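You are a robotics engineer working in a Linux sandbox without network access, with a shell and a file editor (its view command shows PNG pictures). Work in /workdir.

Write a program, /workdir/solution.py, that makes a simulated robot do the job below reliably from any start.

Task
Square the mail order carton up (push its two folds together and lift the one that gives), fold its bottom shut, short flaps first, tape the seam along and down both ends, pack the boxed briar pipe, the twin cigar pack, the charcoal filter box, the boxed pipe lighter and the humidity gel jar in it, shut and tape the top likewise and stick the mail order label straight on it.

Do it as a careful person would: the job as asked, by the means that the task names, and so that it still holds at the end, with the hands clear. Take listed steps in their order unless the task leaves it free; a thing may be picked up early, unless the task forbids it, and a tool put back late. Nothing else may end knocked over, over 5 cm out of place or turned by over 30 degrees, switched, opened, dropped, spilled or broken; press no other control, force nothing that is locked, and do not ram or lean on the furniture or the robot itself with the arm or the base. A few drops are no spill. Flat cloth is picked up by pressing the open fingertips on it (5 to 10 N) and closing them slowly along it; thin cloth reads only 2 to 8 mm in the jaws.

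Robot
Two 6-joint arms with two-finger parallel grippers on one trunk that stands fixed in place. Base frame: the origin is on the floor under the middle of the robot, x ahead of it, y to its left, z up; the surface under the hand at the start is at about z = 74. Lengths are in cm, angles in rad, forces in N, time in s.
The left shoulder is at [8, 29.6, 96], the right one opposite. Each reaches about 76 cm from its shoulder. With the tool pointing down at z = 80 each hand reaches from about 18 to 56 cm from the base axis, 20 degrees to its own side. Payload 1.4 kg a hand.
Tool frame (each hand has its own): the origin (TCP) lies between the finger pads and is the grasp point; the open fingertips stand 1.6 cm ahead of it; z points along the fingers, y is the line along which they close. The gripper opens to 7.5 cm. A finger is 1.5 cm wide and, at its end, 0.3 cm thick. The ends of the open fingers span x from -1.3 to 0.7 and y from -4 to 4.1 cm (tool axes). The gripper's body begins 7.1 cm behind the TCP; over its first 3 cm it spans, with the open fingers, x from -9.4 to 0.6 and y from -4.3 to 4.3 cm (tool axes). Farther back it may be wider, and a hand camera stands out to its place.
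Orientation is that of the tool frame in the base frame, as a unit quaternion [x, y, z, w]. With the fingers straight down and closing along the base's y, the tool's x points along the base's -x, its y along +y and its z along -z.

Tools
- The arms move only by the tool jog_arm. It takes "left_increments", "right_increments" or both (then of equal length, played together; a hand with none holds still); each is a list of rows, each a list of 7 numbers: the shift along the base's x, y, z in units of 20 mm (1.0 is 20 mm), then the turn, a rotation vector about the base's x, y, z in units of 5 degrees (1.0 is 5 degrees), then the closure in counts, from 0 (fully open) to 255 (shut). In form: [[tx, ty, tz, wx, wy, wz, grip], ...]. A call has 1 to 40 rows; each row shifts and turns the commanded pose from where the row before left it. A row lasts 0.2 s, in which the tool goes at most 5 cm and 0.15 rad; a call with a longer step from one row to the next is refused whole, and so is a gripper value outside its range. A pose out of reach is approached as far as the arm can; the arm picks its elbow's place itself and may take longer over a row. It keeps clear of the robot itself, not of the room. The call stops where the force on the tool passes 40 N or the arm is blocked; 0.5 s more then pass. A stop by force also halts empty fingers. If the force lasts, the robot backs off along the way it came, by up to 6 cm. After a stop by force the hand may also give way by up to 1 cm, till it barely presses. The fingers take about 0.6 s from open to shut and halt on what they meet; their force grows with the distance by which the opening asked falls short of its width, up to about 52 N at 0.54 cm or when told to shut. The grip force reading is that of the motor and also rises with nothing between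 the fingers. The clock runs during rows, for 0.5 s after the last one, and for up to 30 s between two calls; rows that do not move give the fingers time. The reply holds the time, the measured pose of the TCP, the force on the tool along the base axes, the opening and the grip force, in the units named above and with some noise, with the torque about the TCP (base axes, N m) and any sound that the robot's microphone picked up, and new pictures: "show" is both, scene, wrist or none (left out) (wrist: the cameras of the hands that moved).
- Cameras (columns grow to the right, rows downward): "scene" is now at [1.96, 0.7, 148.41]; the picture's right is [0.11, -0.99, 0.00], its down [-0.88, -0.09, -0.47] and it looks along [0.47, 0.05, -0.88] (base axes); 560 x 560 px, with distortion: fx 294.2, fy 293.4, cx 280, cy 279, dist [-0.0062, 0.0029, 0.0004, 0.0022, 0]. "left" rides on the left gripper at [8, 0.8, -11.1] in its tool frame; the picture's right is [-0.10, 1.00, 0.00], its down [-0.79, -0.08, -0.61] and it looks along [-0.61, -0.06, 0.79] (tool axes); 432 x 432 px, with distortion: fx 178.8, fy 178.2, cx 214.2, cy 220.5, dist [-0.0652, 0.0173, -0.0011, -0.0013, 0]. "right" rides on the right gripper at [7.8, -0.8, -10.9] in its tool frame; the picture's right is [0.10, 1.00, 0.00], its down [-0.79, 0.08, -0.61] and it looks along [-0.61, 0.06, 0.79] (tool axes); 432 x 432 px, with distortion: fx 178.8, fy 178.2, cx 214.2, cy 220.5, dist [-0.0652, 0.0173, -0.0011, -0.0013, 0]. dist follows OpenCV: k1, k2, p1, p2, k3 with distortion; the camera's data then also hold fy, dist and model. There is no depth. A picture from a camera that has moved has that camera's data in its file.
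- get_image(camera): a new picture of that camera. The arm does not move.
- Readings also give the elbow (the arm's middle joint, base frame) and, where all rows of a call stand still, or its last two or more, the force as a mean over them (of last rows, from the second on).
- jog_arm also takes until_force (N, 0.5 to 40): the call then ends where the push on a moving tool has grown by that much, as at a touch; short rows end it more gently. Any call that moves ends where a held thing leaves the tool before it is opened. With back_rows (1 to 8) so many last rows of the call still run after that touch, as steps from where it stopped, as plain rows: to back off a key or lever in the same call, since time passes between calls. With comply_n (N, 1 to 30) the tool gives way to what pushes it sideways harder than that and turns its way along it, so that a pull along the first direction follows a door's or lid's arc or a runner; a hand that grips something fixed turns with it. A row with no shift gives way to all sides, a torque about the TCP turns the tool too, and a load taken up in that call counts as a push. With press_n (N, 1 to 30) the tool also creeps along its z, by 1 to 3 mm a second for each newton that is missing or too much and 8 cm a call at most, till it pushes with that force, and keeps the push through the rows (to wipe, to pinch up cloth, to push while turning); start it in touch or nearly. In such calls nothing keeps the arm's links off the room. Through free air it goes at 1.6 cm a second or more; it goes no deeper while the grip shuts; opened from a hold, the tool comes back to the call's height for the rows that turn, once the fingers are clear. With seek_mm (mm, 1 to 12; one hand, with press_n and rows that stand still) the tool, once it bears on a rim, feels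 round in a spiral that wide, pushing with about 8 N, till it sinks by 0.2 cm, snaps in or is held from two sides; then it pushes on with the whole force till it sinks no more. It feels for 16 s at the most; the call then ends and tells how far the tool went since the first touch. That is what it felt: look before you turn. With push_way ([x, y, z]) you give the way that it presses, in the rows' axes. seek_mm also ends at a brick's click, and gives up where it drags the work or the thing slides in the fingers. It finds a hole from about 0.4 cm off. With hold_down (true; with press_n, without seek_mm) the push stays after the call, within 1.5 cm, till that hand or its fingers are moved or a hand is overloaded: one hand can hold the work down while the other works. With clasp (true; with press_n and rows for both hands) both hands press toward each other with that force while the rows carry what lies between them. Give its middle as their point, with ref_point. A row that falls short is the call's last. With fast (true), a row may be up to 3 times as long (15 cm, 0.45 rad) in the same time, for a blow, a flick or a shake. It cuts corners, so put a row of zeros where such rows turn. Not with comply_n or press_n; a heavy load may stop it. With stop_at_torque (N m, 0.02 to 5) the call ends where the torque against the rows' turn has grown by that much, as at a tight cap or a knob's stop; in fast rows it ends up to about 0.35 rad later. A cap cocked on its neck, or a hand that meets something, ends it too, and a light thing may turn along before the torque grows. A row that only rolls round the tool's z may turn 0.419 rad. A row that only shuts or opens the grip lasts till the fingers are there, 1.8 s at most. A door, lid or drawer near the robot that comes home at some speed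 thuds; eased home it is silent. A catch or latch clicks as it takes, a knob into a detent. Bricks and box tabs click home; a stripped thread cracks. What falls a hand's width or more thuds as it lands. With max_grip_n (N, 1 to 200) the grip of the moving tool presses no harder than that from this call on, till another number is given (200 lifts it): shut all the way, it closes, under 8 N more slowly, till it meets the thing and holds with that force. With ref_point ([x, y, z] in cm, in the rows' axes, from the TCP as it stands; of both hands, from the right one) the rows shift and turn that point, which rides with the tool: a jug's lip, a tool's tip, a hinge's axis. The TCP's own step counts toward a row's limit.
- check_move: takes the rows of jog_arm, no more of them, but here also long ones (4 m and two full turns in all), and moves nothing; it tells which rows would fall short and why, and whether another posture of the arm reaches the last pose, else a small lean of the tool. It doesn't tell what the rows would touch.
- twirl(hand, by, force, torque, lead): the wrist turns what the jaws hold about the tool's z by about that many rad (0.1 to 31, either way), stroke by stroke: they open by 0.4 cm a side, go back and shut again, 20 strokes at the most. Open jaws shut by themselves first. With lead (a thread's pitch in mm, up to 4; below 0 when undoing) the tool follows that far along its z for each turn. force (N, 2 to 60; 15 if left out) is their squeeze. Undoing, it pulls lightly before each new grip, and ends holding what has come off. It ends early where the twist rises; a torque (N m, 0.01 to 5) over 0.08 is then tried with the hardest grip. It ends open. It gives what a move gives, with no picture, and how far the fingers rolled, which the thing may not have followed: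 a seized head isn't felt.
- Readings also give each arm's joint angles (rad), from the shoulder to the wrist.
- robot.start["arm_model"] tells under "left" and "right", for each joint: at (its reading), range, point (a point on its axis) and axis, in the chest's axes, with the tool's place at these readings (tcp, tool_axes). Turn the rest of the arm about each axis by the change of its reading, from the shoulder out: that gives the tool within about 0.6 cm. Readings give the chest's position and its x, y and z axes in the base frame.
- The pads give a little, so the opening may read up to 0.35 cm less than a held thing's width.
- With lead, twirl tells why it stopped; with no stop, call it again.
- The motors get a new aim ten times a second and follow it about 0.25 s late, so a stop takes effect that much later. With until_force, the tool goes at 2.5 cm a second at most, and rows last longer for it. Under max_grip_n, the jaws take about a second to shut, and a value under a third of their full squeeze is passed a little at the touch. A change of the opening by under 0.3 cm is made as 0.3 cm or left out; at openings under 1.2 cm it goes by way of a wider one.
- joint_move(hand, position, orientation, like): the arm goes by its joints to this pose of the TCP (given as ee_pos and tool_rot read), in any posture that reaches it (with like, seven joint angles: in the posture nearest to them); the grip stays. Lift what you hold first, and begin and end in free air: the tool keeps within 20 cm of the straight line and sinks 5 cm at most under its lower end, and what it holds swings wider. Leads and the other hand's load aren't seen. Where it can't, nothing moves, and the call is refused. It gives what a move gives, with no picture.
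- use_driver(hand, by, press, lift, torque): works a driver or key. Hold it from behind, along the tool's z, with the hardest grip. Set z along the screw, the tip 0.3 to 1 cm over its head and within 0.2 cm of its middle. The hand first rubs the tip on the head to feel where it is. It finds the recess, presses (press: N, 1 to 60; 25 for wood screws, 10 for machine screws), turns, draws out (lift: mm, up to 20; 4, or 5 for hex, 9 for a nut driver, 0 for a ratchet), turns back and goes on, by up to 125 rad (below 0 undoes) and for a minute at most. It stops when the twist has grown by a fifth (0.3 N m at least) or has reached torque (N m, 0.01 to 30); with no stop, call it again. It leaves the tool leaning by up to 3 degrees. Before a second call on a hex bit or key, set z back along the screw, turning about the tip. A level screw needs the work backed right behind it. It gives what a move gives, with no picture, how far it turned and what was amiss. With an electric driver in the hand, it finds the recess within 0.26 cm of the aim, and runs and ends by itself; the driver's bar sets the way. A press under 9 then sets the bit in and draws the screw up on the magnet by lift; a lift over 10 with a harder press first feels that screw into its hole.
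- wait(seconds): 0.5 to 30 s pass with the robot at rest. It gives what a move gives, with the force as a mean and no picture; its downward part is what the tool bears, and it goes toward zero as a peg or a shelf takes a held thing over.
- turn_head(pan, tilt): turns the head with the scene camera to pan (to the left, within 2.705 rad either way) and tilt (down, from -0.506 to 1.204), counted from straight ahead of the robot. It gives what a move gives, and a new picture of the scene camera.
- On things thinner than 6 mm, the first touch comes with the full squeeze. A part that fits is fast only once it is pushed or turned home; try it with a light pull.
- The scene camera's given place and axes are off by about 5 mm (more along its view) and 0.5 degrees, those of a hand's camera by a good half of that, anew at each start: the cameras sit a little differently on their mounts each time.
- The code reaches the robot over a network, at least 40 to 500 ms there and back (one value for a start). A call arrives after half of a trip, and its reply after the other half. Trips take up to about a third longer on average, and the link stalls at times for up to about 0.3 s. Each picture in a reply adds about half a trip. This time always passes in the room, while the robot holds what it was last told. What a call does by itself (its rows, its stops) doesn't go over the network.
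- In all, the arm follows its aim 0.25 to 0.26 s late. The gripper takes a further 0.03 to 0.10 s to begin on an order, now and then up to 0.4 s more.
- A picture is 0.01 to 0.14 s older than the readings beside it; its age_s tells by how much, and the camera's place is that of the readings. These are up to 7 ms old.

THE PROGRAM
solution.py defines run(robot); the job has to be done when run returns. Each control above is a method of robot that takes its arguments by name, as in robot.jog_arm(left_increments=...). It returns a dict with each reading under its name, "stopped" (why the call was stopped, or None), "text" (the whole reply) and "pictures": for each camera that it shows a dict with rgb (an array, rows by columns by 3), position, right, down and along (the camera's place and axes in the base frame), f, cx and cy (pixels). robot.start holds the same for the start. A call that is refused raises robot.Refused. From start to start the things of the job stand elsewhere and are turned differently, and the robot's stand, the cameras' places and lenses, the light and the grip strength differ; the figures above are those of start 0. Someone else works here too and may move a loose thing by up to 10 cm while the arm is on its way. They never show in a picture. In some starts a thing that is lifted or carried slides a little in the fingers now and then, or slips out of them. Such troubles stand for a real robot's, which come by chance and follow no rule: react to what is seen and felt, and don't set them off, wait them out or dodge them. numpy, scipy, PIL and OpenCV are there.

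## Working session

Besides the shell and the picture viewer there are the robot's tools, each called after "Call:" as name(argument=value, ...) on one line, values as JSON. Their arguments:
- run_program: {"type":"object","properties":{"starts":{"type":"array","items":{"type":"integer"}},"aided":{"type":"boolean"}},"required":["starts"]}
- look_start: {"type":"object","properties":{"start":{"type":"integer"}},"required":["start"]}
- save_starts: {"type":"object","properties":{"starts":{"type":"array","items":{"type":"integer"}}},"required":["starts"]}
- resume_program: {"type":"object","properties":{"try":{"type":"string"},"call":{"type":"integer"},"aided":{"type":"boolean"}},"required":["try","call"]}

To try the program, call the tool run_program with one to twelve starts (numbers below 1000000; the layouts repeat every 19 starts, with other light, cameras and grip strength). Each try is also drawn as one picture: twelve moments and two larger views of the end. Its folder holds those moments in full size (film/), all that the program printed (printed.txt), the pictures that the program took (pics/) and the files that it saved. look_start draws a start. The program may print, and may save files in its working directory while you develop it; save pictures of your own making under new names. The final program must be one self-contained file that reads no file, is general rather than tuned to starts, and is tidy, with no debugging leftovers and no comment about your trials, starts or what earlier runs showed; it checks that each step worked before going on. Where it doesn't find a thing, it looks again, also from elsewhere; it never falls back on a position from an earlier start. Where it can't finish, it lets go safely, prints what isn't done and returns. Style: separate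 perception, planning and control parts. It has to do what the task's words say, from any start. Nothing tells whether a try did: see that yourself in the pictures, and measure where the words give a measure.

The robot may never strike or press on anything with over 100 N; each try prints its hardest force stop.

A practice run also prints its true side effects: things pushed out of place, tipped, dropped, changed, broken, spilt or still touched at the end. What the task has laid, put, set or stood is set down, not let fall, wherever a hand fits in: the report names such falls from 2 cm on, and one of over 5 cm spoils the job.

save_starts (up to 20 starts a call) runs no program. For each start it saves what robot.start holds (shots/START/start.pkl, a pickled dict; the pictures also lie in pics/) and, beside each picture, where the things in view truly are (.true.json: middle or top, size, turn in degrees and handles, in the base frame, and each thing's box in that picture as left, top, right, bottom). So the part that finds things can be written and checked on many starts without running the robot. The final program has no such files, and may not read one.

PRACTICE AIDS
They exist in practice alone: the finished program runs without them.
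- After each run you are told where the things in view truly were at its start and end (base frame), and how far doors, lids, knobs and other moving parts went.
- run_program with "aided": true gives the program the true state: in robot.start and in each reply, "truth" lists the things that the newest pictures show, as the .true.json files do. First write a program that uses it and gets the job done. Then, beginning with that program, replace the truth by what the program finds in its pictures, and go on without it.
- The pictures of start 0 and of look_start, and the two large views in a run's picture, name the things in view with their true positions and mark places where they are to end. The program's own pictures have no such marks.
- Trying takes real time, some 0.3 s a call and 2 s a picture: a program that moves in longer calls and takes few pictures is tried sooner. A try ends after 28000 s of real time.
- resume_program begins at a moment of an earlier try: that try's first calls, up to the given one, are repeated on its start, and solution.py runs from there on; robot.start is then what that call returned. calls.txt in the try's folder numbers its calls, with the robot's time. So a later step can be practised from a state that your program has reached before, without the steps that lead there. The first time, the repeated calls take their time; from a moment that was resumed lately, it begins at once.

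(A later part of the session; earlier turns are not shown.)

```bash
cd /workdir && cat src/10_geometry.py src/15_arm.py
```

```text
"""Erects a mail order carton, tapes it, packs five goods, closes it and labels it.

Parts: geometry and arm model, perception, planning, control, and the job's steps.
Lengths are in cm, forces in N, joint angles in rad and all other angles in degrees.
"""
import functools
import itertools
from dataclasses import dataclass, field, replace

import cv2
import numpy as np
from scipy.optimize import lsq_linear
from scipy.spatial.transform import Rotation

# ======================================================================================
# Geometry
# ======================================================================================

X, Y, Z = np.eye(3)
ZERO = np.zeros(3)
DOWN = np.diag([-1.0, 1.0, -1.0])
TABLE_Z = 74.0


def sind(angle):
    return np.sin(np.radians(angle))


def cosd(angle):
    return np.cos(np.radians(angle))


def wrap(angle, period=360.0):
    return (angle + period / 2) % period - period / 2


def norm(vector):
    return np.linalg.norm(vector, axis=-1)


def unit(vector):
    return np.asarray(vector, float) / norm(vector)[..., None]


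def heading(vector):
    return float(np.degrees(np.arctan2(vector[1], vector[0])))


def turn(axis, radians):
    """Rotation matrices about one unit axis, for one angle or an array of them."""
    x, y, z = axis
    cross = np.array([[0, -z, y], [z, 0, -x], [-y, x, 0]], float)
    angle = np.asarray(radians, float)[..., None, None]
    return np.eye(3) + np.sin(angle) * cross + (1 - np.cos(angle)) * (cross @ cross)


def rot_x(angle):
    return turn(X, np.radians(angle))


def rot_y(angle):
    return turn(Y, np.radians(angle))


def rot_z(angle):
    return turn(Z, np.radians(angle))


def from_rotvec(vector):
    angle = norm(vector)
    return turn(vector / angle, angle) if angle > 1e-12 else np.eye(3)


def to_rotvec(matrix):
    return Rotation.from_matrix(matrix).as_rotvec()


def frame(z, x):
    """Axes with the given z, and x as near to the given one as can be."""
    z = unit(z)
    x = unit(x - z * (z @ x))
    return np.c_[x, np.cross(z, x), z]


def corners(xs, ys, zs):
    return np.array(list(itertools.product(xs, ys, zs)), float)


def cylinder(x, y, radius, heights):
    return np.array([[x + radius * cosd(a), y + radius * sind(a), z]
                     for a in range(0, 360, 15) for z in heights])


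def placed(solids, x, y, yaw, z=TABLE_Z):
    rotation = rot_z(yaw).T
    return [solid @ rotation + (x, y, z) for solid in solids]


@dataclass
class Block:
    """A box-shaped obstacle."""
    centre: np.ndarray
    axes: np.ndarray
    half: np.ndarray

    @classmethod
    def upright(cls, x, y, yaw, size, foot=TABLE_Z):
        return cls(np.array([x, y, foot + size[2] / 2]), rot_z(yaw), np.array(size) / 2)

    @classmethod
    def from_corners(cls, points):
        edges = points[[4, 2, 1]] - points[0]
        return cls(points.mean(0), unit(edges).T, norm(edges) / 2)

    def distance(self, points):
        beyond = np.abs((points - self.centre) @ self.axes) - self.half
        return norm(np.maximum(beyond, 0)) + np.minimum(beyond.max(-1), 0)

    def grid(self, count=2):
        return self.centre + corners(*(np.linspace(-h, h, count) for h in self.half)) @ self.axes.T


# ======================================================================================
# Arm model
# ======================================================================================

LEFT, RIGHT = "left", "right"
SIDE = {LEFT: 1.0, RIGHT: -1.0}
TIP = np.array([0.0, 0.0, 1.6])
WIDE, SHUT = 7.5, 0.0
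JOINT_LOW = np.array([-2.55, -1.5, 0.42, -1.52, 0.2, -2.04])
JOINT_HIGH = np.array([3.0, 2.03, 2.9, 1.52, 2.95, 2.04])
SERVO_STIFFNESS = np.array([80.0, 80.0, 80.0, 10.0, 10.0, 10.0])


@dataclass
class Aim:
    """The tool point `ref` is at `point` and pushes there with `force` and `moment`."""
    point: np.ndarray
    axes: np.ndarray
    opening: float = SHUT
    force: np.ndarray = field(default_factory=ZERO.copy)
    ref: np.ndarray = field(default_factory=TIP.copy)
    moment: np.ndarray = field(default_factory=ZERO.copy)

    @property
    def tcp(self):
        return self.point - self.axes @ self.ref

    def but(self, **changes):
        return replace(self, **changes)

    def moved(self, shift):
        return self.but(point=self.point + shift)

    def backed(self, distance):
        return self.moved(-distance * self.axes[:, 2])

    def relaxed(self):
        return self.but(force=ZERO, moment=ZERO)

    def about(self, ref):
        """The same aim, told for another tool point."""
        shift = self.axes @ np.subtract(ref, self.ref)
        return self.but(point=self.point + shift, ref=ref, moment=self.moment - np.cross(shift / 100, self.force))

    def toward(self, other, part):
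        start = self.about(other.ref)

        def blend(name):
            return getattr(start, name) * (1 - part) + getattr(other, name) * part

        axes = from_rotvec(to_rotvec(other.axes @ start.axes.T) * part) @ start.axes
        return other.but(point=blend("point"), axes=axes, force=blend("force"), moment=blend("moment"))


@functools.lru_cache(maxsize=None)
def hand_balls(side, opening):
    """Balls (x, y, z, radius) that fill the gripper and its camera, in tool axes."""
    balls = [(8.1, 0.8 * side, -12.1, 2.0)]
    balls += [(x, 0, -12.1, 0.9) for x in (0, 1.8, 3.6, 5.4)]
    balls += [(-4.4, 0, z, 3.1) for z in (-10.5, -14, -17)]
    balls += [(x, y, -8.1, 1.1) for x in (-8.5, -6.4, -4.4, -2.4, -0.3) for y in (-3.3, 3.3)]
    balls += [(x, y, -8.1, 1.1) for x in (-8.5, -0.3) for y in (-1.1, 1.1)]
    for z, heel in ((1.4, -1.0), (0.4, -2.0), (-0.8, -3.2), (-2.2, -4.5), (-3.9, -6.2), (-6.1, -9.4)):
        radius = min(0.15 + 0.135 * (1.6 - z), 1.1)
        for x in np.linspace(0.65 - radius, heel + radius, 2 + int(-heel / 4)):
            balls += [(x, s * (opening / 2 + radius), z, radius) for s in (-1, 1)]
    return np.array(balls)


class Arm:
    """Kinematics of one arm, whose true joint angles are its readings plus offsets."""

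    LINKS = np.array([[0, 0, 0], [2, 0, 0], [0, 0, 26.4], [-6, 0, 24.5], [0, 0, 7.4], [0, 0, 0]])

    def __init__(self, hand, offsets=np.zeros(6), shift=ZERO):
        self.hand, self.side, self.offsets = hand, SIDE[hand], offsets
        self.shoulder = np.array([6.0, 30.0 * self.side, 96.0]) + shift
        self.low, self.high = JOINT_LOW + offsets, JOINT_HIGH + offsets

    def chain(self, joints):
        """TCP, tool axes, joint places and joint axes, for one posture or an array of them."""
        rotation = np.broadcast_to(np.eye(3), joints.shape[:-1] + (3, 3))
        point, points, axes = self.shoulder, [], []
        for k, axis in enumerate((-self.side * Z, Y, Y, Y, -self.side * X, Y)):
            point = point + rotation @ self.LINKS[k]
            points.append(point)
            axes.append(rotation @ axis)
            rotation = rotation @ turn(axis, joints[..., k])
        tcp = point + rotation @ np.array([4.4, -16.63 * self.side, 0])
        return tcp, rotation @ rot_x(90 * self.side), np.stack(points, -2), np.stack(axes, -2)

    def posture(self, tcp, axes):
        """Joint angles for tool poses, and how far (rad) they are inside their ranges."""
        wrist = tcp - 4.4 * axes[..., 0] - 16.63 * axes[..., 2] - self.shoulder
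        azimuth = np.arctan2(wrist[..., 1], wrist[..., 0])
        local = turn(Z, -azimuth) @ axes
        pitch = (np.arctan2(local[..., 0, 2], local[..., 2, 2]) + 1.25) % (2 * np.pi) - 1.25
        out = norm(wrist[..., :2]) - 2 - 7.4 * np.sin(pitch)
        up = wrist[..., 2] - 7.4 * np.cos(pitch)
        upper, fore = 26.4, np.hypot(6, 24.5)
        stretch = (out ** 2 + up ** 2 - upper ** 2 - fore ** 2) / (2 * upper * fore)
        bend = np.arccos(np.clip(stretch, -1, 1))
        lift = np.arctan2(out, up) - np.arctan2(fore * np.sin(bend), upper + fore * np.cos(bend))
        elbow = bend + np.arctan2(6, 24.5)
        across = np.cos(pitch)[..., None] * local[..., 0, :] - np.sin(pitch)[..., None] * local[..., 2, :]
        joints = np.stack([-self.side * azimuth, lift, elbow, pitch - lift - elbow,
                           np.arccos(np.clip(-self.side * local[..., 1, 2], -1, 1)),
                           self.side * np.arctan2(across[..., 1], across[..., 0])], -1)
        return joints, self.margin(joints) - np.maximum(np.abs(stretch) - 1, 0)

    def margin(self, joints):
        return np.minimum(joints - self.low, self.high - joints).min(-1)

    def strain(self, joints, point, force, moment=ZERO):
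        """How far (rad) the joints have to be told beyond their places to give a push."""
        _, _, points, axes = self.chain(joints)
        torques = np.cross((point[..., None, :] - points) / 100, force[..., None, :]) + moment[..., None, :]
        return (torques * axes).sum(-1) / SERVO_STIFFNESS

    def reach(self, aim):
        """Joint angles for an aim; at a joint's end the tool leans, but keeps its point."""
        joints, _ = self.posture(aim.tcp, aim.axes)
        strain = self.strain(joints, aim.point, aim.force, aim.moment)
        low, high = self.low - np.minimum(strain, 0), self.high - np.maximum(strain, 0)
        if np.all((joints >= low) & (joints <= high)):
            return joints
        for _ in range(6):
            joints = np.clip(joints, low, high)
            tcp, tool, points, axes = self.chain(joints)
            point = tcp + tool @ aim.ref
            miss = np.r_[aim.point - point, 1.5 * to_rotvec(aim.axes @ tool.T)]
            slopes = np.vstack([np.cross(axes, point - points).T, 1.5 * axes.T])
            bounds = np.maximum(low - joints, -0.25), np.minimum(high - joints, 0.25)
            joints = joints + lsq_linear(slopes, miss, bounds, method="bvls").x
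        return joints

    def balls(self, joints, opening, cargo=()):
        """Centres and radii of balls that fill the arm, the hand and its cargo."""
        tcp, tool, points, axes = self.chain(joints)
        hand = np.vstack([hand_balls(self.side, round(opening, 1)), np.reshape(cargo, (-1, 4))])
        shoulder, elbow, pitch, wrist = (points[..., k, :] for k in (1, 2, 3, 4))
        links = [(wrist + self.side * k * axes[..., 4, :], 3.4) for k in (0, 3.5, 6.5)] + [(pitch, 4.2)]
        links += [(elbow + k * (pitch - elbow), 3.9) for k in (0, 0.2, 0.4, 0.6, 0.8)]
        links += [(shoulder + k * (elbow - shoulder), 4.3) for k in (0.5, 0.75)]
        centres = [np.stack([link[0] for link in links], -2), tcp[..., None, :] + hand[:, :3] @ tool.swapaxes(-1, -2)]
        return np.concatenate(centres, -2), np.r_[[link[1] for link in links], hand[:, 3]]
```

```bash
cd /workdir && cat src/20_vision.py src/25_things.py lib.py
```

```text
# ======================================================================================
# Perception: pictures and outline fitting
# ======================================================================================

# Ranges of hue, saturation and brightness, with the table's white as 1.
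COLOURS = {
    "card": ((18, 48), (0.27, 1), (0.06, 9)),
    "tape": ((22, 44), (0.62, 1), (0.15, 9)),
    "red": ((-20, 14), (0.42, 1), (0.15, 9)),
    "gun": ((-20, 44), (0.5, 1), (0.15, 9)),
    "yellow": ((45, 66), (0.5, 1), (0.45, 9)),
    "green": ((68, 160), (0.25, 1), (0.06, 9)),
    "blue": ((200, 240), (0.36, 1), (0.2, 9)),
    "cream": ((-20, 62), (0.09, 1), (0.3, 9)),
    "dark": ((-60, 300), (0, 0.55), (0, 0.58)),
    "white": ((-60, 300), (0, 0.2), (0.58, 9)),
}


class View:
    """A picture, balanced to the white of the room, with the camera that took it."""

    def __init__(self, picture):
        self.position = np.array(picture["position"], float)
        self.axes = frame(np.array(picture["along"], float), np.array(picture["right"], float))
        self.focal = np.array([picture["f"], picture.get("fy", picture["f"])], float)
        self.centre = np.array([picture["cx"], picture["cy"]], float)
        self.distortion = np.array(picture.get("dist", np.zeros(5)), float)
        rgb = np.asarray(picture["rgb"], np.float32)
        self.rgb = (rgb / self.white_of(rgb)).astype(np.float32)
        self.light = self.rgb ** 2.2
        self.hsv = cv2.cvtColor(cv2.GaussianBlur(self.rgb, (0, 0), 0.6), cv2.COLOR_RGB2HSV)
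        self.hidden = np.zeros(rgb.shape[:2], np.float32)
        self.masks = {}

    @staticmethod
    def white_of(rgb):
        pixels = rgb[::3, ::3].reshape(-1, 3) + 1
        level = pixels.mean(1)
        tint = np.log(pixels / level[:, None])
        bright = (level > np.percentile(level, 60)) & (pixels.max(1) < 255)
        cast = ZERO
        for radius in (0.25, 0.1, 0.05):
            near = bright & (norm(tint - cast) < radius)
            cast = np.median(tint[near], 0) if near.any() else cast
        return np.exp(cast + (0.012, 0, -0.012)) * np.percentile(level, 92)

    def mask(self, colour):
        if colour not in self.masks:
            hue = (self.hsv[..., 0] + 60) % 360 - 60
            inside = np.ones(hue.shape, bool)
            for values, (low, high) in zip((hue, self.hsv[..., 1], self.hsv[..., 2]), COLOURS[colour]):
                inside &= (values >= low) & (values <= high)
            self.masks[colour] = inside.astype(np.float32)
        return self.masks[colour]

    def project(self, points):
        """Pixels of points; those far out of the field of view land outside the picture."""
        local = (points - self.position) @ self.axes
        depth = np.maximum(local[..., 2], 0.5 * norm(local[..., :2]) + 1e-6)
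        x, y = local[..., 0] / depth, local[..., 1] / depth
        k1, k2, p1, p2, k3 = self.distortion
        r = x * x + y * y
        gain = 1 + r * (k1 + r * (k2 + r * k3))
        bent = np.stack([x * gain + 2 * p1 * x * y + p2 * (r + 2 * x * x),
                         y * gain + 2 * p2 * x * y + p1 * (r + 2 * y * y)], -1)
        return bent * self.focal + self.centre

    def on_level(self, pixels, z):
        """Where the rays through pixels meet the height z."""
        flat = (np.asarray(pixels, float).reshape(-1, 1, 2) - self.centre) / self.focal
        flat = cv2.undistortPoints(flat, np.eye(3), self.distortion).reshape(-1, 2)
        rays = np.c_[flat, np.ones(len(flat))] @ self.axes.T
        return self.position + rays * (z - self.position[2]) / np.minimum(rays[:, 2:], -1e-3)

    @staticmethod
    def sample(image, pixels, outside=0.0):
        grid = np.asarray(pixels, np.float32)
        values = cv2.remap(image, grid.reshape(len(grid), -1, 2), None, cv2.INTER_LINEAR,
                           borderMode=cv2.BORDER_CONSTANT, borderValue=outside)
        return values.reshape(grid.shape[:-1] + image.shape[2:])

    def visible(self, pixels):
        return self.sample(self.hidden, pixels, outside=1.0) < 0.01

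    def share(self, colour, points):
        """The share of the visible points that show a colour; NaN if few are visible."""
        pixels = self.project(points)
        seen = self.visible(pixels)
        return float(self.sample(self.mask(colour), pixels)[seen].mean()) if seen.mean() > 0.3 else np.nan


class Outline:
    """Points on the silhouette of convex solids, matched to the edges of a colour in a view."""

    def __init__(self, view, solids, colour, reach):
        self.first, self.second, self.part = self.trace(view, solids)
        self.count = 0
        self.normals = self.targets = np.zeros((0, 2))
        if len(self.part):
            self.match(view, solids, colour, reach)

    @staticmethod
    def trace(view, solids):
        def flatten(points):
            rays = points - view.position
            return rays[:, :2] / np.maximum(-rays[:, 2:], 0.5)

        vertices = np.vstack(solids)
        flat = flatten(vertices)
        first, second, part, hulls, offset = [], [], [], [], 0
        for solid in solids:
            hull = offset + cv2.convexHull(flat[offset:offset + len(solid)].astype(np.float32),
                                           returnPoints=False)[:, 0]
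            offset += len(solid)
            hulls.append(flat[hull])
            for i, j in zip(hull, np.roll(hull, -1)):
                length = norm(vertices[i] - vertices[j])
                count = int(np.clip(length / 0.8 + 0.5, 0, 60))
                first += [i] * count
                second += [j] * count
                part += list((np.arange(count) + 0.5) / max(count, 1))
        first, second, part = np.array(first, int), np.array(second, int), np.array(part)[:, None]
        along = flat[second] - flat[first] + 1e-9
        beside = flatten(vertices[first] * (1 - part) + vertices[second] * part)
        free = np.ones(len(part), bool)
        for step in (0.004, 0.02):
            probes = beside + step * unit(along[:, ::-1] * (1, -1))
            for hull in hulls[:len(hulls) * (len(hulls) > 1)]:
                edges, rays = np.roll(hull, -1, 0) - hull, probes[:, None] - hull
                free &= ~(edges[:, 0] * rays[..., 1] > edges[:, 1] * rays[..., 0]).all(1)
        return first[free], second[free], part[free]

    def pixels(self, view, solids, shift=0.0):
        vertices, part = np.vstack(solids), self.part + shift
        return view.project(vertices[self.first] * (1 - part) + vertices[self.second] * part)

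    def match(self, view, solids, colour, reach):
        pixels = self.pixels(view, solids)
        along = unit(self.pixels(view, solids, 1e-3) - pixels + 1e-12)
        normals = along[:, ::-1] * (-1, 1)
        steps = np.arange(-reach - 3, reach + 3.1, 0.5)
        lines = pixels[:, None] + steps[:, None] * normals[:, None]
        shades = sum(view.sample(view.light, lines + k * along[:, None]) for k in (-1, 0, 1)) / 3
        inside, seen = view.sample(view.mask(colour), lines), view.visible(lines)

        def at(values, k):
            return values[:, 6 + k:len(steps) - 6 + k]

        def slope(k):
            return norm(at(shades, k + 1) + at(shades, k + 2) - at(shades, k - 1) - at(shades, k - 2))

        before, peak, after = slope(-1), slope(0), slope(1)
        border = np.maximum(at(inside, -3), at(inside, -5)) * (1 - at(inside, 5))
        score = np.sqrt(peak) * (border > 0.5) * (peak >= before) * (peak >= after)
        score *= at(seen, -5) * at(seen, 5) * np.exp(-0.5 * (steps[6:-6] / reach) ** 2)
        best = np.arange(len(pixels)), score.argmax(1)
        fine = 0.25 * (after - before)[best] / ((2 * peak - after - before)[best] + 1e-6)
        found = score[best] > 0.3
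        self.count = int(view.visible(pixels).sum())
        self.targets = (pixels + (steps[6:-6][best[1]] + fine)[:, None] * normals)[found]
        self.normals = normals[found]
        self.first, self.second, self.part = self.first[found], self.second[found], self.part[found]

    def misses(self, view, solids):
        return ((self.pixels(view, solids) - self.targets) * self.normals).sum(1)


@dataclass
class Fit:
    values: np.ndarray
    support: float
    spread: np.ndarray


def fit_outlines(model, guess, doubt, reaches=(12, 8, 5, 3, 2, 2), prior=None):
    """Fits the values of model(values) -> [(view, solids, colour)] to the views' edges.

    The fit's support is the share of the visible outline that lies on an edge.
    """
    values, doubt = np.array(guess, float), np.array(doubt, float)
    prior = values.copy() if prior is None else prior
    for reach in reaches:
        outlines = [Outline(*term, reach) for term in model(values)]

        def misses(trial):
            return np.concatenate([line.misses(*term[:2]) for line, term in zip(outlines, model(trial))])

        miss = misses(values)
        slopes = np.stack([(misses(values + step) - miss) / 1e-3 for step in 1e-3 * np.diag(doubt)], 1)
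        change, scale = np.zeros(len(values)), max(0.25 * reach, 0.5)
        for widen in (3, 2, 1.5, 1, 1):
            weights = 1 / (1 + ((miss + slopes @ change) / (scale * widen)) ** 2) ** 2 / (2 * scale) ** 2
            normal = slopes.T @ (slopes * weights[:, None]) + np.eye(len(values))
            change = -np.linalg.solve(normal, slopes.T @ (weights * miss) + (values - prior) / doubt)
        values += change * doubt
    hits = (np.abs(misses(values)) < 1.2).sum()
    return Fit(values, hits / max(sum(line.count for line in outlines), 12),
               np.sqrt(np.diag(np.linalg.inv(normal))) * doubt)


# ======================================================================================
# Perception: the things of the job
# ======================================================================================

LENGTH, WIDTH, WALL, FLAP, BOARD = 25.0, 17.0, 10.1, 8.6, 0.35
GOODS = {
    "pipe box": ("green", (14.0, 4.8, 3.8)),
    "cigar pack": ("cream", (14.0, 4.4, 2.6)),
    "filter box": ("blue", (7.0, 4.5, 3.5)),
    "lighter box": ("red", (6.5, 4.2, 2.8)),
    "gel jar": ("yellow", (4.9, 4.9, 3.9)),
}


def good_solids(name):
    length, width, height = GOODS[name][1]
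    if name == "gel jar":
        return [cylinder(0, 0, width / 2, (height - 1.0, height))]
    return [corners((-length / 2, length / 2), (-width / 2, width / 2), (0, height))]


def tube_solids(shear=90.0, upper=(0, 0, 0, 0), lower=(0, 0, 0, 0)):
    """The carton's boards about its middle, the tube along z and the long walls along y.

    The flaps' bends are listed for the near, right, far and left wall.
    """
    skew = WIDTH / 2 * np.array([sind(shear), -cosd(shear), 0])
    folds = [LENGTH / 2 * a * Y + b * skew for a, b in ((1, -1), (-1, -1), (-1, 1), (1, 1))]
    solids = []
    for k in range(4):
        start, end = folds[k], folds[(k + 1) % 4]
        along, length = unit(end - start), norm(end - start)
        out = np.array([along[1], -along[0], 0])
        solids.append(start + corners((0, length), (0, BOARD), (-WALL / 2, WALL / 2)) @ [along, out, Z])
        for up, bend in ((Z, upper[k]), (-Z, lower[k])):
            hinge = start + BOARD / 2 * out + (WALL / 2 - 0.4 * (k % 2)) * up
            axes = [along, cosd(bend) * out + sind(bend) * up, cosd(bend) * up - sind(bend) * out]
            solids.append(hinge + corners((0.3, length - 0.3), (-BOARD / 2, BOARD / 2), (0, FLAP)) @ axes)
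    return solids


def lying_solids(shear=2.2):
    """The carton lying on its front wall, about that wall's middle."""
    lift = np.array([0, -WIDTH / 2 * cosd(shear), BOARD + WIDTH / 2 * sind(shear)])
    boards = [solid @ rot_y(-90).T + lift for solid in tube_solids(shear)]
    return [np.vstack(boards[k:k + 3]) for k in range(0, 12, 3)]


"""dev: loads src parts into one namespace"""
import glob
for _f in sorted(glob.glob('/workdir/src/*.py')): exec(compile(open(_f).read(),_f,'exec'))
import pickle
from mont import grid,label as caption
np.set_printoptions(precision=2,suppress=True,linewidth=190)
NAMES={'pipe box':'boxed briar pipe','cigar pack':'twin cigar pack','filter box':'charcoal filter box','lighter box':'boxed pipe lighter','gel jar':'humidity gel jar'}
def show_fit(view,terms,sc=2,crop=None,reach=2):
    im=cv2.resize(np.clip(view.rgb*190,0,255).astype(np.uint8),None,fx=sc,fy=sc,interpolation=cv2.INTER_CUBIC)
    for so,col in terms:
        o=Outline(view,so,col,reach); t=o.targets; o.first,o.second,o.part=o.trace(view,so)
        for P,c in((o.pixels(view,so),(255,0,255)),(t,(0,255,0))):
            for u,v in P: cv2.circle(im,(int(((u+.5)*sc-.5)*8),int(((v+.5)*sc-.5)*8)),6,c,-1,cv2.LINE_AA,3)
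    return im if crop is None else im[int(crop[1]*sc):int(crop[3]*sc),int(crop[0]*sc):int(crop[2]*sc)]
```

```bash
cd /workdir && cat dv.py && cat tp.py
```

```text
"""dev control layer: aims with force feed-forward"""
import numpy as np, pickle, os, glob, builtins, copy
from kin import *
np.set_printoptions(precision=1,suppress=True,linewidth=170)
Z=np.array([0,0,1.]); X=np.array([1.,0,0]); Y=np.array([0,1.,0]); TIP=np.array([0,0,1.6]); O3=np.zeros(3)
def rotvec(R): return Rot.from_matrix(R).as_rotvec()
def sind(a): return np.sin(np.radians(a))
def cosd(a): return np.cos(np.radians(a))
def frame(z,x):
    z=unit(z); x=unit(np.asarray(x,float)-z*(z@x)); return np.c_[x,np.cross(z,x),z]
_out=open('out.txt','w') if '/runs/' in os.getcwd() else None
DRY=_out is None
def print(*a,**k):
    if not DRY: builtins.print(*a,file=_out,flush=True)
    elif a and str(a[0]).startswith(('!!','>>')): builtins.print(*a)
class Aim:
    """tool point ref (tool frame) at p, orientation R, pushing on the world with F there"""
    def __init__(s,p,R,F=O3,g=None,ref=TIP,M=O3): s.p=np.array(p,float); s.R=R; s.F=np.array(F,float); s.g=g; s.ref=np.array(ref,float); s.M=np.array(M,float)
    def but(s,**k):
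        a=copy.copy(s)
        for n,v in k.items(): setattr(a,n,np.array(v,float) if n in('p','F','ref','M') else v)
        return a
    def by(s,d): return s.but(p=s.p+d)
    def at(s,ref):
        d=s.R@(np.asarray(ref)-s.ref); return s.but(p=s.p+d,ref=ref,M=s.M-np.cross(d/100,s.F))
    def mix(s,o,k):
        s=s.at(o.ref); return Aim(s.p+(o.p-s.p)*k,rv(rotvec(o.R@s.R.T)*k)@s.R,s.F+(o.F-s.F)*k,o.g if k>0 else s.g,o.ref,s.M+(o.M-s.M)*k)
    @property
    def tcp(s): return s.p-s.R@s.ref
class Bot:
    def __init__(s,robot,resume=None):
        s.r=robot; s.mem={}; s.load={h:None for h in SIDE}
        if resume:
            L=pickle.load(open(glob.glob(f'/workdir/runs/{resume[0]:03d}_*')[0]+'/log.pkl','rb'))[:resume[1]+1]
            for d in L[:-1]: d.pop('pictures',None)
            s.log=L; s.last=s.rep=L[-1]; s.__dict__.update(copy.deepcopy(L[-1]['state'])); return
        s.last=robot.start; s.log=[]; s.T={}
        s.cmd={h:[s.pos(h),s.rot(h)] for h in SIDE}; s.grip={h:0 for h in SIDE}
        s.aim={h:Aim(s.pos(h),s.rot(h),ref=O3) for h in SIDE}
        s.note(s.last,'start')
    def pos(s,h): return np.array(s.last[h+'_ee_pos'],float)
    def rot(s,h): return Rot.from_quat(s.last[h+'_tool_rot']).as_matrix()
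    def tip(s,h,ref=TIP): return s.pos(h)+s.rot(h)@ref
    def q(s,h): return q6(s.last[h+'_joint angles'])
    def state(s): return copy.deepcopy(dict(cmd=s.cmd,grip=s.grip,aim=s.aim,load=s.load,mem=s.mem,T=s.T))
    def note(s,rep,tag):
        if 'left_ee_pos' in rep: s.last=rep
        for t in rep.get('truth',[]): s.T[t['name'].replace('mail order ','').replace('carton ','')]=t
        d={k:v for k,v in s.last.items() if k not in("pictures","truth")}; d.update(rep); d["tag"]=tag; d['state']=s.state(); d['cmd']=d['state']['cmd']
        s.log.append(d); s.rep=rep; return rep
    def save(s):
        if not DRY: pickle.dump(s.log,open('log.pkl','wb'))
    def push(s,h):
        """force that the hand exerts at its ref point, from the joints' give"""
        q=s.q(h); qc=ik(h,*s.cmd[h])
        if qc is None: return O3
        tau=(q-qc)*KP; c=s.tip(h,s.aim[h].ref)
        if s.load[h]: tau=tau-torques(h,q,[(s.tip(h,s.load[h][1]),-s.load[h][0]*Z)])
        J=np.array([torques(h,q,[(c,e)]) for e in np.eye(3)]).T; W=1/np.array([.6,.8,.8,.15,.12,.1])
        return -np.linalg.lstsq(J*W[:,None],tau*W,rcond=None)[0]
    def show(s,h,tag=''):
        a=s.aim[h]; p=s.tip(h,a.ref)
        print(f"#{len(s.log)-1} {tag:8s} t={s.last['clock']:.0f} {h[0]}",p,'err',p-a.p,'r',np.degrees(rotvec(s.rot(h)@a.R.T)).round(),'push',s.push(h).round(),'w',s.last[h+'_grip_width'],(s.last['stopped'] or '')[:50])
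    def command(s,h,a):
        q=ik(h,a.tcp,a.R)
        if q is None: return a.tcp,a.R
        loads=[(a.p,-a.F)]
        if s.load[h]: loads.append((a.tcp+a.R@s.load[h][1],-s.load[h][0]*Z))
        A=fk(h,q,True)[3]
        return fk(h,q-(torques(h,q,loads)-A@a.M)/KP)
    def move(s,left=None,right=None,v=15,w=35,tag='',hold=0,quiet=False,obs=None,**kw):
        """each hand: an Aim or a list of Aims (way points, passed together); v cm/s, w deg/s"""
        ways={h:(a if isinstance(a,list) else [a]) for h,a in(('left',left),('right',right)) if a is not None}
        n=max(map(len,ways.values())); rows={h:[] for h in ways}; cur=dict(s.aim); g=dict(s.grip)
        for k in range(n):
            nxt={h:wy[min(k,len(wy)-1)] for h,wy in ways.items()}; m=1
            for h,a in nxt.items():
                c0,c1=s.command(h,cur[h]),s.command(h,a)
                m=max(m,np.linalg.norm(cur[h].at(a.ref).p-a.p)/(v*.2),np.degrees(np.linalg.norm(rotvec(a.R@cur[h].R.T)))/(w*.2),np.linalg.norm(c1[0]-c0[0])/min(4,v*.2),np.linalg.norm(rotvec(c1[1]@c0[1].T))/.12)
            m=int(np.ceil(m-1e-6))
            for h,a in nxt.items():
                if a.g is not None: g[h]=a.g
                rows[h]+=[cur[h].mix(a,(j+1)/m).but(g=g[h]) for j in range(m)]; cur[h]=a
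        for h in rows: rows[h]+=[rows[h][-1]]*hold
        cmds={h:[s.command(h,a) for a in r] for h,r in rows.items()}
        for h,c in cmds.items():
            m=[min(margin(h,*x),margin(h,a.tcp,a.R)) for x,a in zip(c,rows[h])]; k=int(np.argmin(m))
            if m[k]<0.06:
                q=ik(h,*c[k]); print('!! margin',tag,h,k,len(c),round(m[k],2),c[k][0],None if q is None else list(map(float,q.round(2))))
        N=len(next(iter(rows.values())))
        if DRY:
            import hand; worst=(9,)
            for k in sorted({*range(0,N,3),N-1}):
                A=[rows[h][k] if h in rows else s.aim[h].but(g=s.grip[h]) for h in SIDE]
                worst=min(worst,(*hand.nearest(*[hand.H(h,a,7.5*(1-a.g/255)) for h,a in zip(SIDE,A)]),k))
            for h in rows:
                if obs:
                    w=min((*hand.nearest(hand.H(h,a,7.5*(1-a.g/255)),obs),k) for k,a in list(enumerate(rows[h]))[::2])
                    if w[0]<1.5: print('!! obs',tag,h,round(w[0],1),w[1:],N)
            if worst[0]<2.5: print('!! arms',tag,round(worst[0],1),worst[1:],N)
        for k in range(0,N,40):
            a={}
            for h in rows:
                p,R=s.cmd[h]; out=[]
                for (p1,R1),am in zip(cmds[h][k:k+40],rows[h][k:k+40]):
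                    out.append([float(x) for x in(*((p1-p)/2),*(np.degrees(rotvec(R1@R.T))/5),am.g)]); p,R=p1,R1
                    if DRY and (np.linalg.norm(out[-1][:3])>2.5 or np.linalg.norm(out[-1][3:6])>1.71): print('!! long row',tag,h,np.array(out[-1]))
                s.cmd[h]=[p,R]; s.aim[h]=am.but(g=None); s.grip[h]=am.g; a[h+'_increments']=out
            kk=dict(kw)
            if k+40<N: kk.pop('show',None)
            rep=s.r.jog_arm(**a,**kk)
            far=[l for l in rep['text'].split('\n') if 'out of reach' in l]
            if far and not rep['stopped']: rep['stopped']=far[0]
            if rep['stopped']:
                print('STOP',tag,rep['stopped'][:150]); s.last=rep
                for h in rows: s.cmd[h]=[s.pos(h),s.rot(h)]; s.aim[h]=Aim(s.pos(h),s.rot(h),ref=O3).at(s.aim[h].ref)
            s.note(rep,tag)
            if rep['stopped']: break
        if not quiet:
            for h in rows: s.show(h,tag)
        return rep
    def pic(s,cam,tag=''): return s.note(s.r.get_image(camera=cam),tag)
    def wait(s,t): return s.note(s.r.wait(seconds=t),'wait')
    def angles(s):
        tr=s.rep.get('truth',[])
        if not tr: return
        T={t['name']:t for t in tr}
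        print('   A',' '.join(f"{''.join(w[0] for w in t['name'].split()[3:])}={t['now']:.0f}" for t in sorted(tr,key=lambda t:t['name'].split()[::-1]) if 'now' in t and (abs(t['now'])>1.5) and 'back wall' not in t['name']),
              [(t['centre'],t['yaw'],t['tilt']) for t in tr if t['name']=='mail order carton'],[(t['top'],t['yaw']) for t in tr if t['name'].endswith('inside')])
def main(f,resume=None):
    def run(robot):
        b=Bot(robot,resume); robot_bot.append(b)
        try: f(b)
        except Exception:
            import traceback; builtins.print(traceback.format_exc()[-700:])
        b.save()
    return run
robot_bot=[]
def clasp(h,c,psi,P=0,gap=0,yaw=0,beta=40,g=None):
    F=Rz(yaw); n=F@(-SIDE[h]*Y); f=F@(cosd(psi)*X-sind(psi)*Z)
    return Aim(np.array(c)-(12.7+gap)*n,frame(cosd(beta)*n+sind(beta)*f,sind(beta)*n-cosd(beta)*f),P*n,g,ref=(.6,0,1.6))
def both(c,psi,P=0,gap=0,yaw=0,**k): return [clasp(h,c,psi,P,gap,yaw,**k) for h in SIDE]
def pairs(L): return [list(x) for x in zip(*L)]
def pinch(p,tilt,yaw=0,g=None,skew=0):
    F=Rz(yaw); return Aim(p,frame(F@(sind(tilt)*X-cosd(tilt)*Z),F@-Y)@Ry(skew),g=g,ref=(0,0,-1))
def fork(h,p,F=O3,tilt=40,yaw=0,psi=85,g=0): return Aim(p,clasp(h,O3,psi,yaw=yaw,beta=90-tilt).R@Rz(180),F,g,ref=(-.5,0,1.6))
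def nip(h,p,tilt=0,yaw=0,g=None,skew=-30,F=O3,ref=(0,0,-1)):
    G=Rz(yaw); return Aim(p,frame(G@(sind(tilt)*X-cosd(tilt)*Z),G@(SIDE[h]*Y))@Ry(skew),F,g,ref)
def box(b):
    t=b.T['carton']; i=b.T['inside']; yaw=i['yaw']+90
    return np.array(i['top'])+.6*Z,yaw,Rz(yaw)@-Y,Rz(yaw)@X
def arc(H,n,al,r): return H+r*(sind(al)*n+cosd(al)*Z)
def nor(n,al): return cosd(al)*n-sind(al)*Z
def jmix(h,a,c,n=4):
    """way points from a to c, straight in the joints"""
    q0,q1=ik(h,a.tcp,a.R),ik(h,c.tcp,c.R)
    return [Aim(*fk(h,q0+(q1-q0)*k/n),g=c.g,ref=O3) for k in range(1,n)]+[c]
ROLLER=np.array([14.15,-5.1,0]); GCOM=np.array([2.7,.2,0])
def gunR(t,phi,lean=0):
    T=Rz(t)@X; Xg=-(cosd(phi)*T+sind(phi)*Z); Yg=-sind(phi)*T+cosd(phi)*Z
    return rv(T*np.radians(lean))@np.c_[Xg,Yg,np.cross(Xg,Yg)]
class Grip:
    def __init__(s,flip,tau,hx=-6,hz=-.6): s.R=Ry(-tau)@DOWN@Rz(180*flip); s.p=np.array([hx,-1.7,hz])
    def tool(s,p): return s.R.T@(p-s.p)
    def lying(s,c,yaw,g=None,up=0,back=0):
        G=Rz(yaw); return Aim(np.array([*c[:2],76.9+up])+G@s.p-back*(G@s.R)[:,2],G@s.R,g=g,ref=O3)
    def roller(s,c,t,phi,F=O3,lean=0): return Aim(c,gunR(t,phi,lean)@s.R,F,ref=s.tool(ROLLER))
    @property
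    def load(s): return (4.,s.tool(GCOM))
def gun(b):
    t=b.T['red tape gun']; print('   gun',t['centre'],t['yaw'],t['tilt'],t.get('handles'),[k for k in b.T if 'tape' in k and 'gun' not in k]); return np.array(t['centre']),t['yaw']
def gunpose(b):
    """true roller place and frame, from middle, handle and tilt"""
    from scipy.optimize import least_squares
    t=b.T['red tape gun']; c=np.array(t['centre']); d=np.array(t['handles'][0])-c; G0=b.rot('right')@b.mem['grip'].R.T
    def res(x):
        G=rv(x)@G0; return np.r_[G@[-9.4,-1.8,0]-d,(np.degrees(np.arccos(G[2,2]))-t['tilt'])*.15,x*1.0]
    x=least_squares(res,O3).x; G=rv(x)@G0; return c+G@ROLLER,G,np.degrees(x)
def tapes(b): return {k:{n:v for n,v in t.items() if n not in('name','box')} for k,t in b.T.items() if 'tape' in k and 'gun' not in k}
class Bx:
    """upright carton: C = middle of the upper rim"""
    def __init__(s,C,yaw): s.C=np.array(C,float); s.yaw=yaw; s.u=Rz(yaw)@-Y; s.v=Rz(yaw)@X
    def P(s,u,v,z=0): return s.C+u*s.u+v*s.v+z*Z
    def D(s,u,v,z=0): return u*s.u+v*s.v+z*Z
    def near(s,al,g=None,D=0,out=0,skew=-73,r=6.3,m=1):
        a=nip('left',arc(s.P(-11.2-out,-8.5),s.v,al,r),-al,s.yaw,g,skew=skew,ref=O3)
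        return a.but(F=-D*Z,M=-m*D*.01*(8.5-r*sind(al))*s.u)
    def far(s,al,g=None,D=0,out=0,beta=25,r=6.5,m=1):
        return Aim(arc(s.P(11.2+out,8.5),-s.v,al,r),clasp('right',O3,90-al,yaw=s.yaw,beta=beta).R,-D*Z,g,ref=O3,M=m*D*.01*(8.5-r*sind(al))*s.u)
    def bridge(s,h,ut,v,z,F=0,tilt=53,slew=0,g=255):
        n=-s.u if h=='right' else s.u; n=Rz(slew)@n
        return Aim(s.P(ut,v,z),frame(sind(tilt)*n-cosd(tilt)*Z,-Z),-F*Z,g,ref=(.6,0,1.6)).at((5.2,0,-4.5)).but(M=O3)
    def obs(s,**k):
        import hand; return hand.carton(s.C,s.yaw,**k)
def ramp(B,al,u,F,tilt,s_=None,g=255,d=0):
    """finger's outer face draws the far flap toward the robot; s_ = how far up the finger the flap's edge lies"""
    R=frame(sind(tilt)*B.v-cosd(tilt)*Z,B.u); n=-cosd(tilt+15)*B.v-sind(tilt+15)*Z
    sg=np.sign(R[:,1]@n)
    return Aim(arc(B.P(u,8.5),-B.v,al,8.5)-d*n,R,F*n,g,ref=(-.3,sg*(.3+.27*s_),1.6-s_))
def seen(b,B):
    if DRY: return B
    C,yaw,_,_=box(b); return Bx(C,yaw)
def ski(B,u,v,z,F=0,lean=20,slew=0,tilt=42,g=255):
    n=Rz(slew)@-B.v; R=frame(sind(tilt)*n-cosd(tilt)*Z,Z); R=rv(-n*np.radians(lean))@R
    return Aim(B.P(u,v,z),R,-F*Z,g,ref=(-4.9,0,-1.9))
def back(B,u,v,z,F=0,tilt=34,lean=-22): return Aim(B.P(u,v,z),ski(B,0,0,0,lean=lean,tilt=tilt).R,-F*Z,255,ref=(0,0,1.6))
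def gunhulls(c,G):
    import hand; a=np.radians(np.arange(0,360,45))
    out={'handle':hand.boxpts((-15.3,-3.6),(-3.3,-.1),(-1.3,1.3)),'roll':np.array([[3.2+5.4*np.cos(t),1+5.4*np.sin(t),z] for t in a for z in(-2.9,2.9)]),'head':hand.boxpts((8,15.3),(-6.3,-2),(-2.9,2.9))}
    return {k:c+(p-ROLLER)@G.T for k,p in out.items()}
def ski2(B,u,v,z,F=0,lean=-20,tilt=30): return ski(B,u,v,z,F,lean=lean,tilt=tilt).but(ref=(-1.9,0,.5))
def hug(c,psi,P=0,gap=0,yaw=0,beta=40,g=None): return both(c,psi,P,gap-4,yaw,beta=beta,g=g)
def tongs(B,v,z,P=0,gap=0,tilt=35,hy=(10,10),lean=(0,0),Fz=0):
    return [Aim(np.array([*B.P(-s*(12.7+gap),v)[:2],z]),Rz(y)@Ry(-l)@Rx(-s*tilt)@DOWN,s*P*B.u-Fz*Z,255,ref=(0,-s*.3,1.6)) for s,y,l in zip((1,-1),hy,lean)]
def flat(p,az,tilt,g=None,spin=-1,F=O3): return Aim(p,frame(Rz(az)@np.array([cosd(tilt),0,-sind(tilt)]),Rz(az)@(spin*Y)),F,g)
def lab(b):
    t=[t for t in b.rep.get('truth',[]) if t['name']=='mail order label']; print('   label',[{k:v for k,v in x.items() if k not in('name','box')} for x in t],b.rep.get('heard'))
def flat(p,az,tilt,g=None,spin=-1,F=O3,skew=25): return Aim(p,Rz(az)@Ry(tilt)@Rz(skew)@frame(X,spin*Y),F,g)
from dv import *; import hand
class Tp:
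    def __init__(s,b,C=(39.2,-8.6,92.9),yaw=4):
        s.b=b; s.C=np.array(C); s.u=Rz(yaw)@-Y; s.v=Rz(yaw)@X; s.t=90+yaw; s.G=b.mem['grip']=Grip(1,10,hx=-6); s.off=np.array([1.25,0,.2]); s.lean=-5
    def A(s,x,dz,ph,Fu=0,Fz=0,dv=0): return s.G.roller(s.C+x*s.u+dz*Z+s.off+dv*s.v,s.t,ph,-Fu*s.u-Fz*Z,lean=s.lean)
    def go(s,W,tag,v=4,**k):
        b=s.b; b.move(right=W,v=v,tag=tag,show='scene',quiet=True,**k); c,G,x=gunpose(b); d=c-s.C; F=b.push('right'); i=b.T['inside']; e=np.array(i['top'])-s.C
        print(len(b.log)-1,tag,'roller',np.array([d@s.u,d@s.v,d[2]]),'push',np.array([F@s.u,F@s.v,F[2]]),'rot',x.round(),'box',np.array([e@s.u,e@s.v,e[2]+.8]),i['yaw'],[b.T[k+' bottom flap']['now'] for k in('front','back')],b.rep.get('heard'),b.rep['stopped'])
    def look(s):
        b=s.b; a=b.aim['right']
        b.move(right=[s.A(-17,5,50),s.A(0,10,70),s.A(25,6,100)],v=12,tag='aside',show='scene',quiet=True); print(b.rep.get('heard'))
        h=Aim(s.C-24*s.u+3*s.v+1*Z,Rz(-80)@Ry(-30)@DOWN,ref=O3); b.move(jmix('left',b.aim['left'],h.by(6*Z))+[h],tag='look',quiet=True,show='wrist')
def fetch(b,c,gy,c2,gy2):
    N=Grip(0,30); Fl=Grip(1,10,hx=-6)
    b.move(right=jmix('right',b.aim['right'],N.lying(c,gy,0,up=10)),tag='over',quiet=True)
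    b.move(right=N.lying(c,gy),v=8,quiet=True); b.move(right=N.lying(c,gy,255),hold=5,tag='shut'); b.load['right']=N.load
    b.move(right=[N.lying(c,gy,up=1.5),N.lying(c2,gy2,up=1.5),N.lying(c2,gy2)],v=6,quiet=True); b.load['right']=None
    b.move(right=N.lying(c2,gy2),quiet=True); b.move(right=N.lying(c2,gy2,0),hold=3,quiet=True)
    a=N.lying(c2,gy2,up=9); b.move(right=a,tag='up',show='scene',quiet=True)
    if not DRY: c2,gy2=gun(b)
    b.move(right=jmix('right',a,Fl.lying(c2,gy2,0,up=9),6),quiet=True)
    b.move(right=Fl.lying(c2,gy2),v=8,quiet=True); b.move(right=Fl.lying(c2,gy2,255),hold=5,tag='shut'); b.load['right']=Fl.load
    b.move(right=Fl.lying(c2,gy2,up=12),v=8,quiet=True)
```

```bash
cd /workdir && cat idf.py mont.py && cat solution.py && for r in 020 023; do echo "--- $r"; cat runs/${r}_start9/solution.py; done
```

```text
import sys; sys.path.insert(0,'/workdir')
from lib import *
D=pickle.load(open('/workdir/scenes.pkl','rb')); FL=lying_solids()
def scene(T):
    a,b=np.array(T['back wall']['pivot']),np.array(T['left wall']['centre']); yaw=heading(a-b)+90; c=a+29.49*rot_z(yaw)@Y
    return [(placed(FL,c[0],c[1],yaw),'card')]+[(placed(good_solids(n),*T[m]['centre'][:2],T[m]['yaw']),GOODS[n][0]) for n,m in NAMES.items() if 'cigar' not in n]
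def campose(V,S,doubt,reaches=(12,8,5,3,2,2),x0=np.zeros(6)):
    p0,R0=V.position,V.axes
    def model(x):
        V.position=p0+x[:3]; V.axes=from_rotvec(np.radians(x[3:]))@R0; return [(V,*s) for s in S]
    f=fit_outlines(model,x0,doubt,reaches); model(f.values); return f
def table(V):
    xs,ys=np.meshgrid(np.arange(-20,125.),np.arange(-110,90.),indexing='ij'); P=np.stack([xs,ys,0*xs+74],-1)
    m=V.sample(V.mask('card'),V.project(P)); m=m-cv2.morphologyEx(m,cv2.MORPH_OPEN,np.ones((6,6))); pts=P[m>.4]; best=(0,)
    for yaw in np.arange(-45,45,1.):
        q=pts@rot_z(yaw); r=[]
        for k,L in((0,70),(1,130)):
            h=np.convolve(np.bincount((q[:,k]+200).astype(int),minlength=400),[1,1,1],'same'); s=np.sqrt(h[:-L])+np.sqrt(h[L:]); r.append((s.max(),s.argmax()-199.5+L/2))
        best=max(best,(r[0][0]+r[1][0],*(rot_z(yaw)@[r[0][1],r[1][1],0])[:2],yaw))
    so=lambda x:placed([corners((-x[3]/2,x[3]/2),(-x[4]/2,x[4]/2),(0,))],*x[:3])
    f=fit_outlines(lambda x:[(V,so(x),'white')],[*best[1:],68,128],[3,3,3,5,5],(8,5,3,2,2)); return f,so(f.values)
if __name__=='__main__':
    for k,d in D.items():
        V=View(d['pic']); S=scene(d['T']); f=campose(V,S,[.5,.5,.7,.5,.5,.5]); t,_=table(V)
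        lf=d['T'].get('leaflet')
        print(k,f.values,round(f.support,2),np.array([np.median(Outline(V,*s,2).misses(V,s[0])) for s in S]),t.values,round(t.support,2),lf and (rot_z(t.values[2]).T@(np.array(lf['centre'])-[*t.values[:2],0]))[:2],lf and round(lf['yaw']+90-t.values[2]))
#!/usr/bin/env python3
"""mont.py RUN [cam] [cols] [scale] [crop x0,y0,x1,y1|-] [sel a:b|i,j,k] -> v/a.png"""
import sys,glob,pickle,cv2,numpy as np
def rundir(r):
    if r=='last': return sorted(glob.glob('/workdir/runs/*'),key=lambda p:(int(p.split('/')[-1].split('_')[0])))[-1]
    return glob.glob(f'/workdir/runs/{int(r):03d}_*')[0]
def pics(r,cam=None):
    L=pickle.load(open(rundir(r)+'/log.pkl','rb')); out=[]
    for i,d in enumerate(L):
        for c,p in (d.get('pictures') or {}).items():
            if cam in(None,'all') or c==cam or (cam=='wrist' and c!='scene'): out.append((i,c,d,p))
    return out
def grid(ims,cols,name='a'):
    h=max(i.shape[0] for i in ims); w=max(i.shape[1] for i in ims); cols=min(cols,len(ims))
    W=np.zeros((h*((len(ims)+cols-1)//cols),w*cols,3),np.uint8)
    for k,i in enumerate(ims): W[h*(k//cols):h*(k//cols)+i.shape[0],w*(k%cols):w*(k%cols)+i.shape[1]]=i
    cv2.imwrite(f'/workdir/v/{name}.png',W[:,:,::-1]); print(W.shape)
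def label(im,t):
    im=np.ascontiguousarray(im); cv2.putText(im,t,(3,14),0,0.5,(0,0,0),3); cv2.putText(im,t,(3,14),0,0.5,(255,255,0),1); return im
if __name__=='__main__':
    a=sys.argv[1:]+[None]*7
    P=pics(a[0],a[1]); cols=int(a[2] or 4); sc=float(a[3] or 1)
    if a[5] and a[5]!='-':
        P=eval(f'P[{a[5]}]') if ':' in a[5] else [P[int(k)] for k in a[5].split(',')]
    ims=[]
    for i,c,d,p in P:
        im=p['rgb']
        if a[4] and a[4]!='-' and (c=='scene' or a[1]!='all'):
            x0,y0,x1,y1=map(int,a[4].split(',')); im=im[y0:y1,x0:x1]
        im=cv2.resize(im,None,fx=sc,fy=sc,interpolation=cv2.INTER_CUBIC if sc>1 else cv2.INTER_AREA)
        ims.append(label(im,f"{i} {c[0]} {d['tag']}"))
    grid(ims,cols,a[6] or 'a')
import sys; sys.path.insert(0,'/workdir')
from tp import *
def home(h): return Aim((30,40*SIDE[h],112),Rz(15*SIDE[h])@Ry(-55)@DOWN,g=0,ref=O3)
def f(b):
    b.move(*[jmix(h,b.aim[h],home(h)) for h in SIDE],v=25,quiet=True)
    b.note(b.r.turn_head(pan=-.15,tilt=1.0),'head')
    for k,q in enumerate(pickle.load(open('/workdir/calq.pkl','rb'))):
        b.move(*[jmix(h,b.aim[h],Aim(*fk(h,q),ref=O3),6) for h in SIDE],v=25,quiet=True,hold=1,show='both' if k%5==2 else 'wrist')
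run=main(f)
--- 020
import sys; sys.path.insert(0,'/workdir')
from dv import *
def f(b):
    c=np.array([37,3.4,74]); F=Rz(-8); u=F@-Y; v=F@X
    L,R=b.aim['left'],b.aim['right']
    def st(th,P,s=0,r=15.8):
        l=c+(s-12.5)*u; rr=c+(s+12.5)*u+r*(cosd(th)*u+sind(th)*Z)+.5*Z+.3*(sind(th)*u-cosd(th)*Z); d=unit(rr-l)
        return L.but(p=l,F=P*d-(P*d[2]+1.5)*Z),R.but(p=rr,F=-P*d)
    for seg in ([(20,16),(30,8),(40,6),(50,5),(60,5)],[(70,4),(80,4),(90,3),(100,3),(108,3)]):
        S=[st(*a) for a in seg]; b.move([a[0] for a in S],[a[1] for a in S],v=8,tag=f'th{seg[-1][0]}'); b.angles()
    L=b.aim['left'].but(F=O3); top=c-6*u+17.3*Z
    b.move([L.by(-3*u+3*Z),L.by(-10*u+10*Z),L.by(-10*u+22*Z),L.but(p=top+4*Z)],v=25,tag='over'); b.angles()
    b.move(L.but(p=top,F=-4*Z),v=5,tag='ontop',show='scene'); b.angles()
    R=b.aim['right'].but(F=O3)
    b.move(right=[R.by(8*u+4*Z),R.by(20*u+8*Z)],tag='leave',show='scene'); b.angles()
run=main(f,(18,8))
--- 023
import sys; sys.path.insert(0,'/workdir')
from dv import *
def pinch(p,tilt,yaw=0,g=None):
    F=Rz(yaw); return Aim(p,frame(F@(sind(tilt)*X-cosd(tilt)*Z),F@-Y),g=g,ref=(0,0,-1))
def f(b):
    c=np.array([37.5,6.7,74]); F=Rz(-9); u=F@-Y; v=F@X
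    L,R=b.aim['left'],b.aim['right']
    b.move(L.by(4*Y+14*Z),[R.by(6*u-.5*Z),R.by(13*u-Z),R.by(16*u+8*Z)],v=6,tag='letgo',hold=10,show='scene'); b.angles()
    t=b.T['carton']; c=np.array(t['centre']); yaw=t['yaw']+90; F=Rz(yaw); u=F@-Y; v=F@X
    th=b.T['right wall']['now']; h=17*sind(th); print(c,th)
    E=c+(8.5*cosd(th)+1)*u-13.55*v+h*Z
    a=pinch(E+.8*Z,55,yaw,g=0)
    b.move(right=[pinch(E+12*Z+12*u,45,yaw,g=0),a.by(-6*a.R[:,2]+Z)],v=20,w=40,tag='pre',show='both'); b.angles()
    b.move(right=a,v=6,tag='in',show='wrist'); b.angles()
    b.move(right=a.but(g=255).by(2.5*Z+.5*v),v=3,hold=3,tag='shut',show='scene',max_grip_n=30); b.angles()
    b.load['right']=(1.1,np.array([0,0,8.]))
    P=np.array([31,-3,100.5])
    b.move(right=pinch((E+P)/2+3*Z,30,yaw),v=8,tag='half',show='scene'); b.angles()
    b.move(right=pinch(P+3*Z,14,0),v=8,tag='up',show='scene'); b.angles()
    b.load['right']=None
    b.move(right=pinch(P+.6*Z-X,9,0),v=4,tag='down',show='scene'); b.angles()
    b.move(right=pinch(P+.6*Z-X,9,0,g=100),hold=3,tag='open'); b.angles()
    b.move(right=[pinch(P+6*Z-X,22,0),pinch(P+8*Z-22*Y,25,0)],tag='off',show='scene'); b.angles()
run=main(f,(21,14))
```

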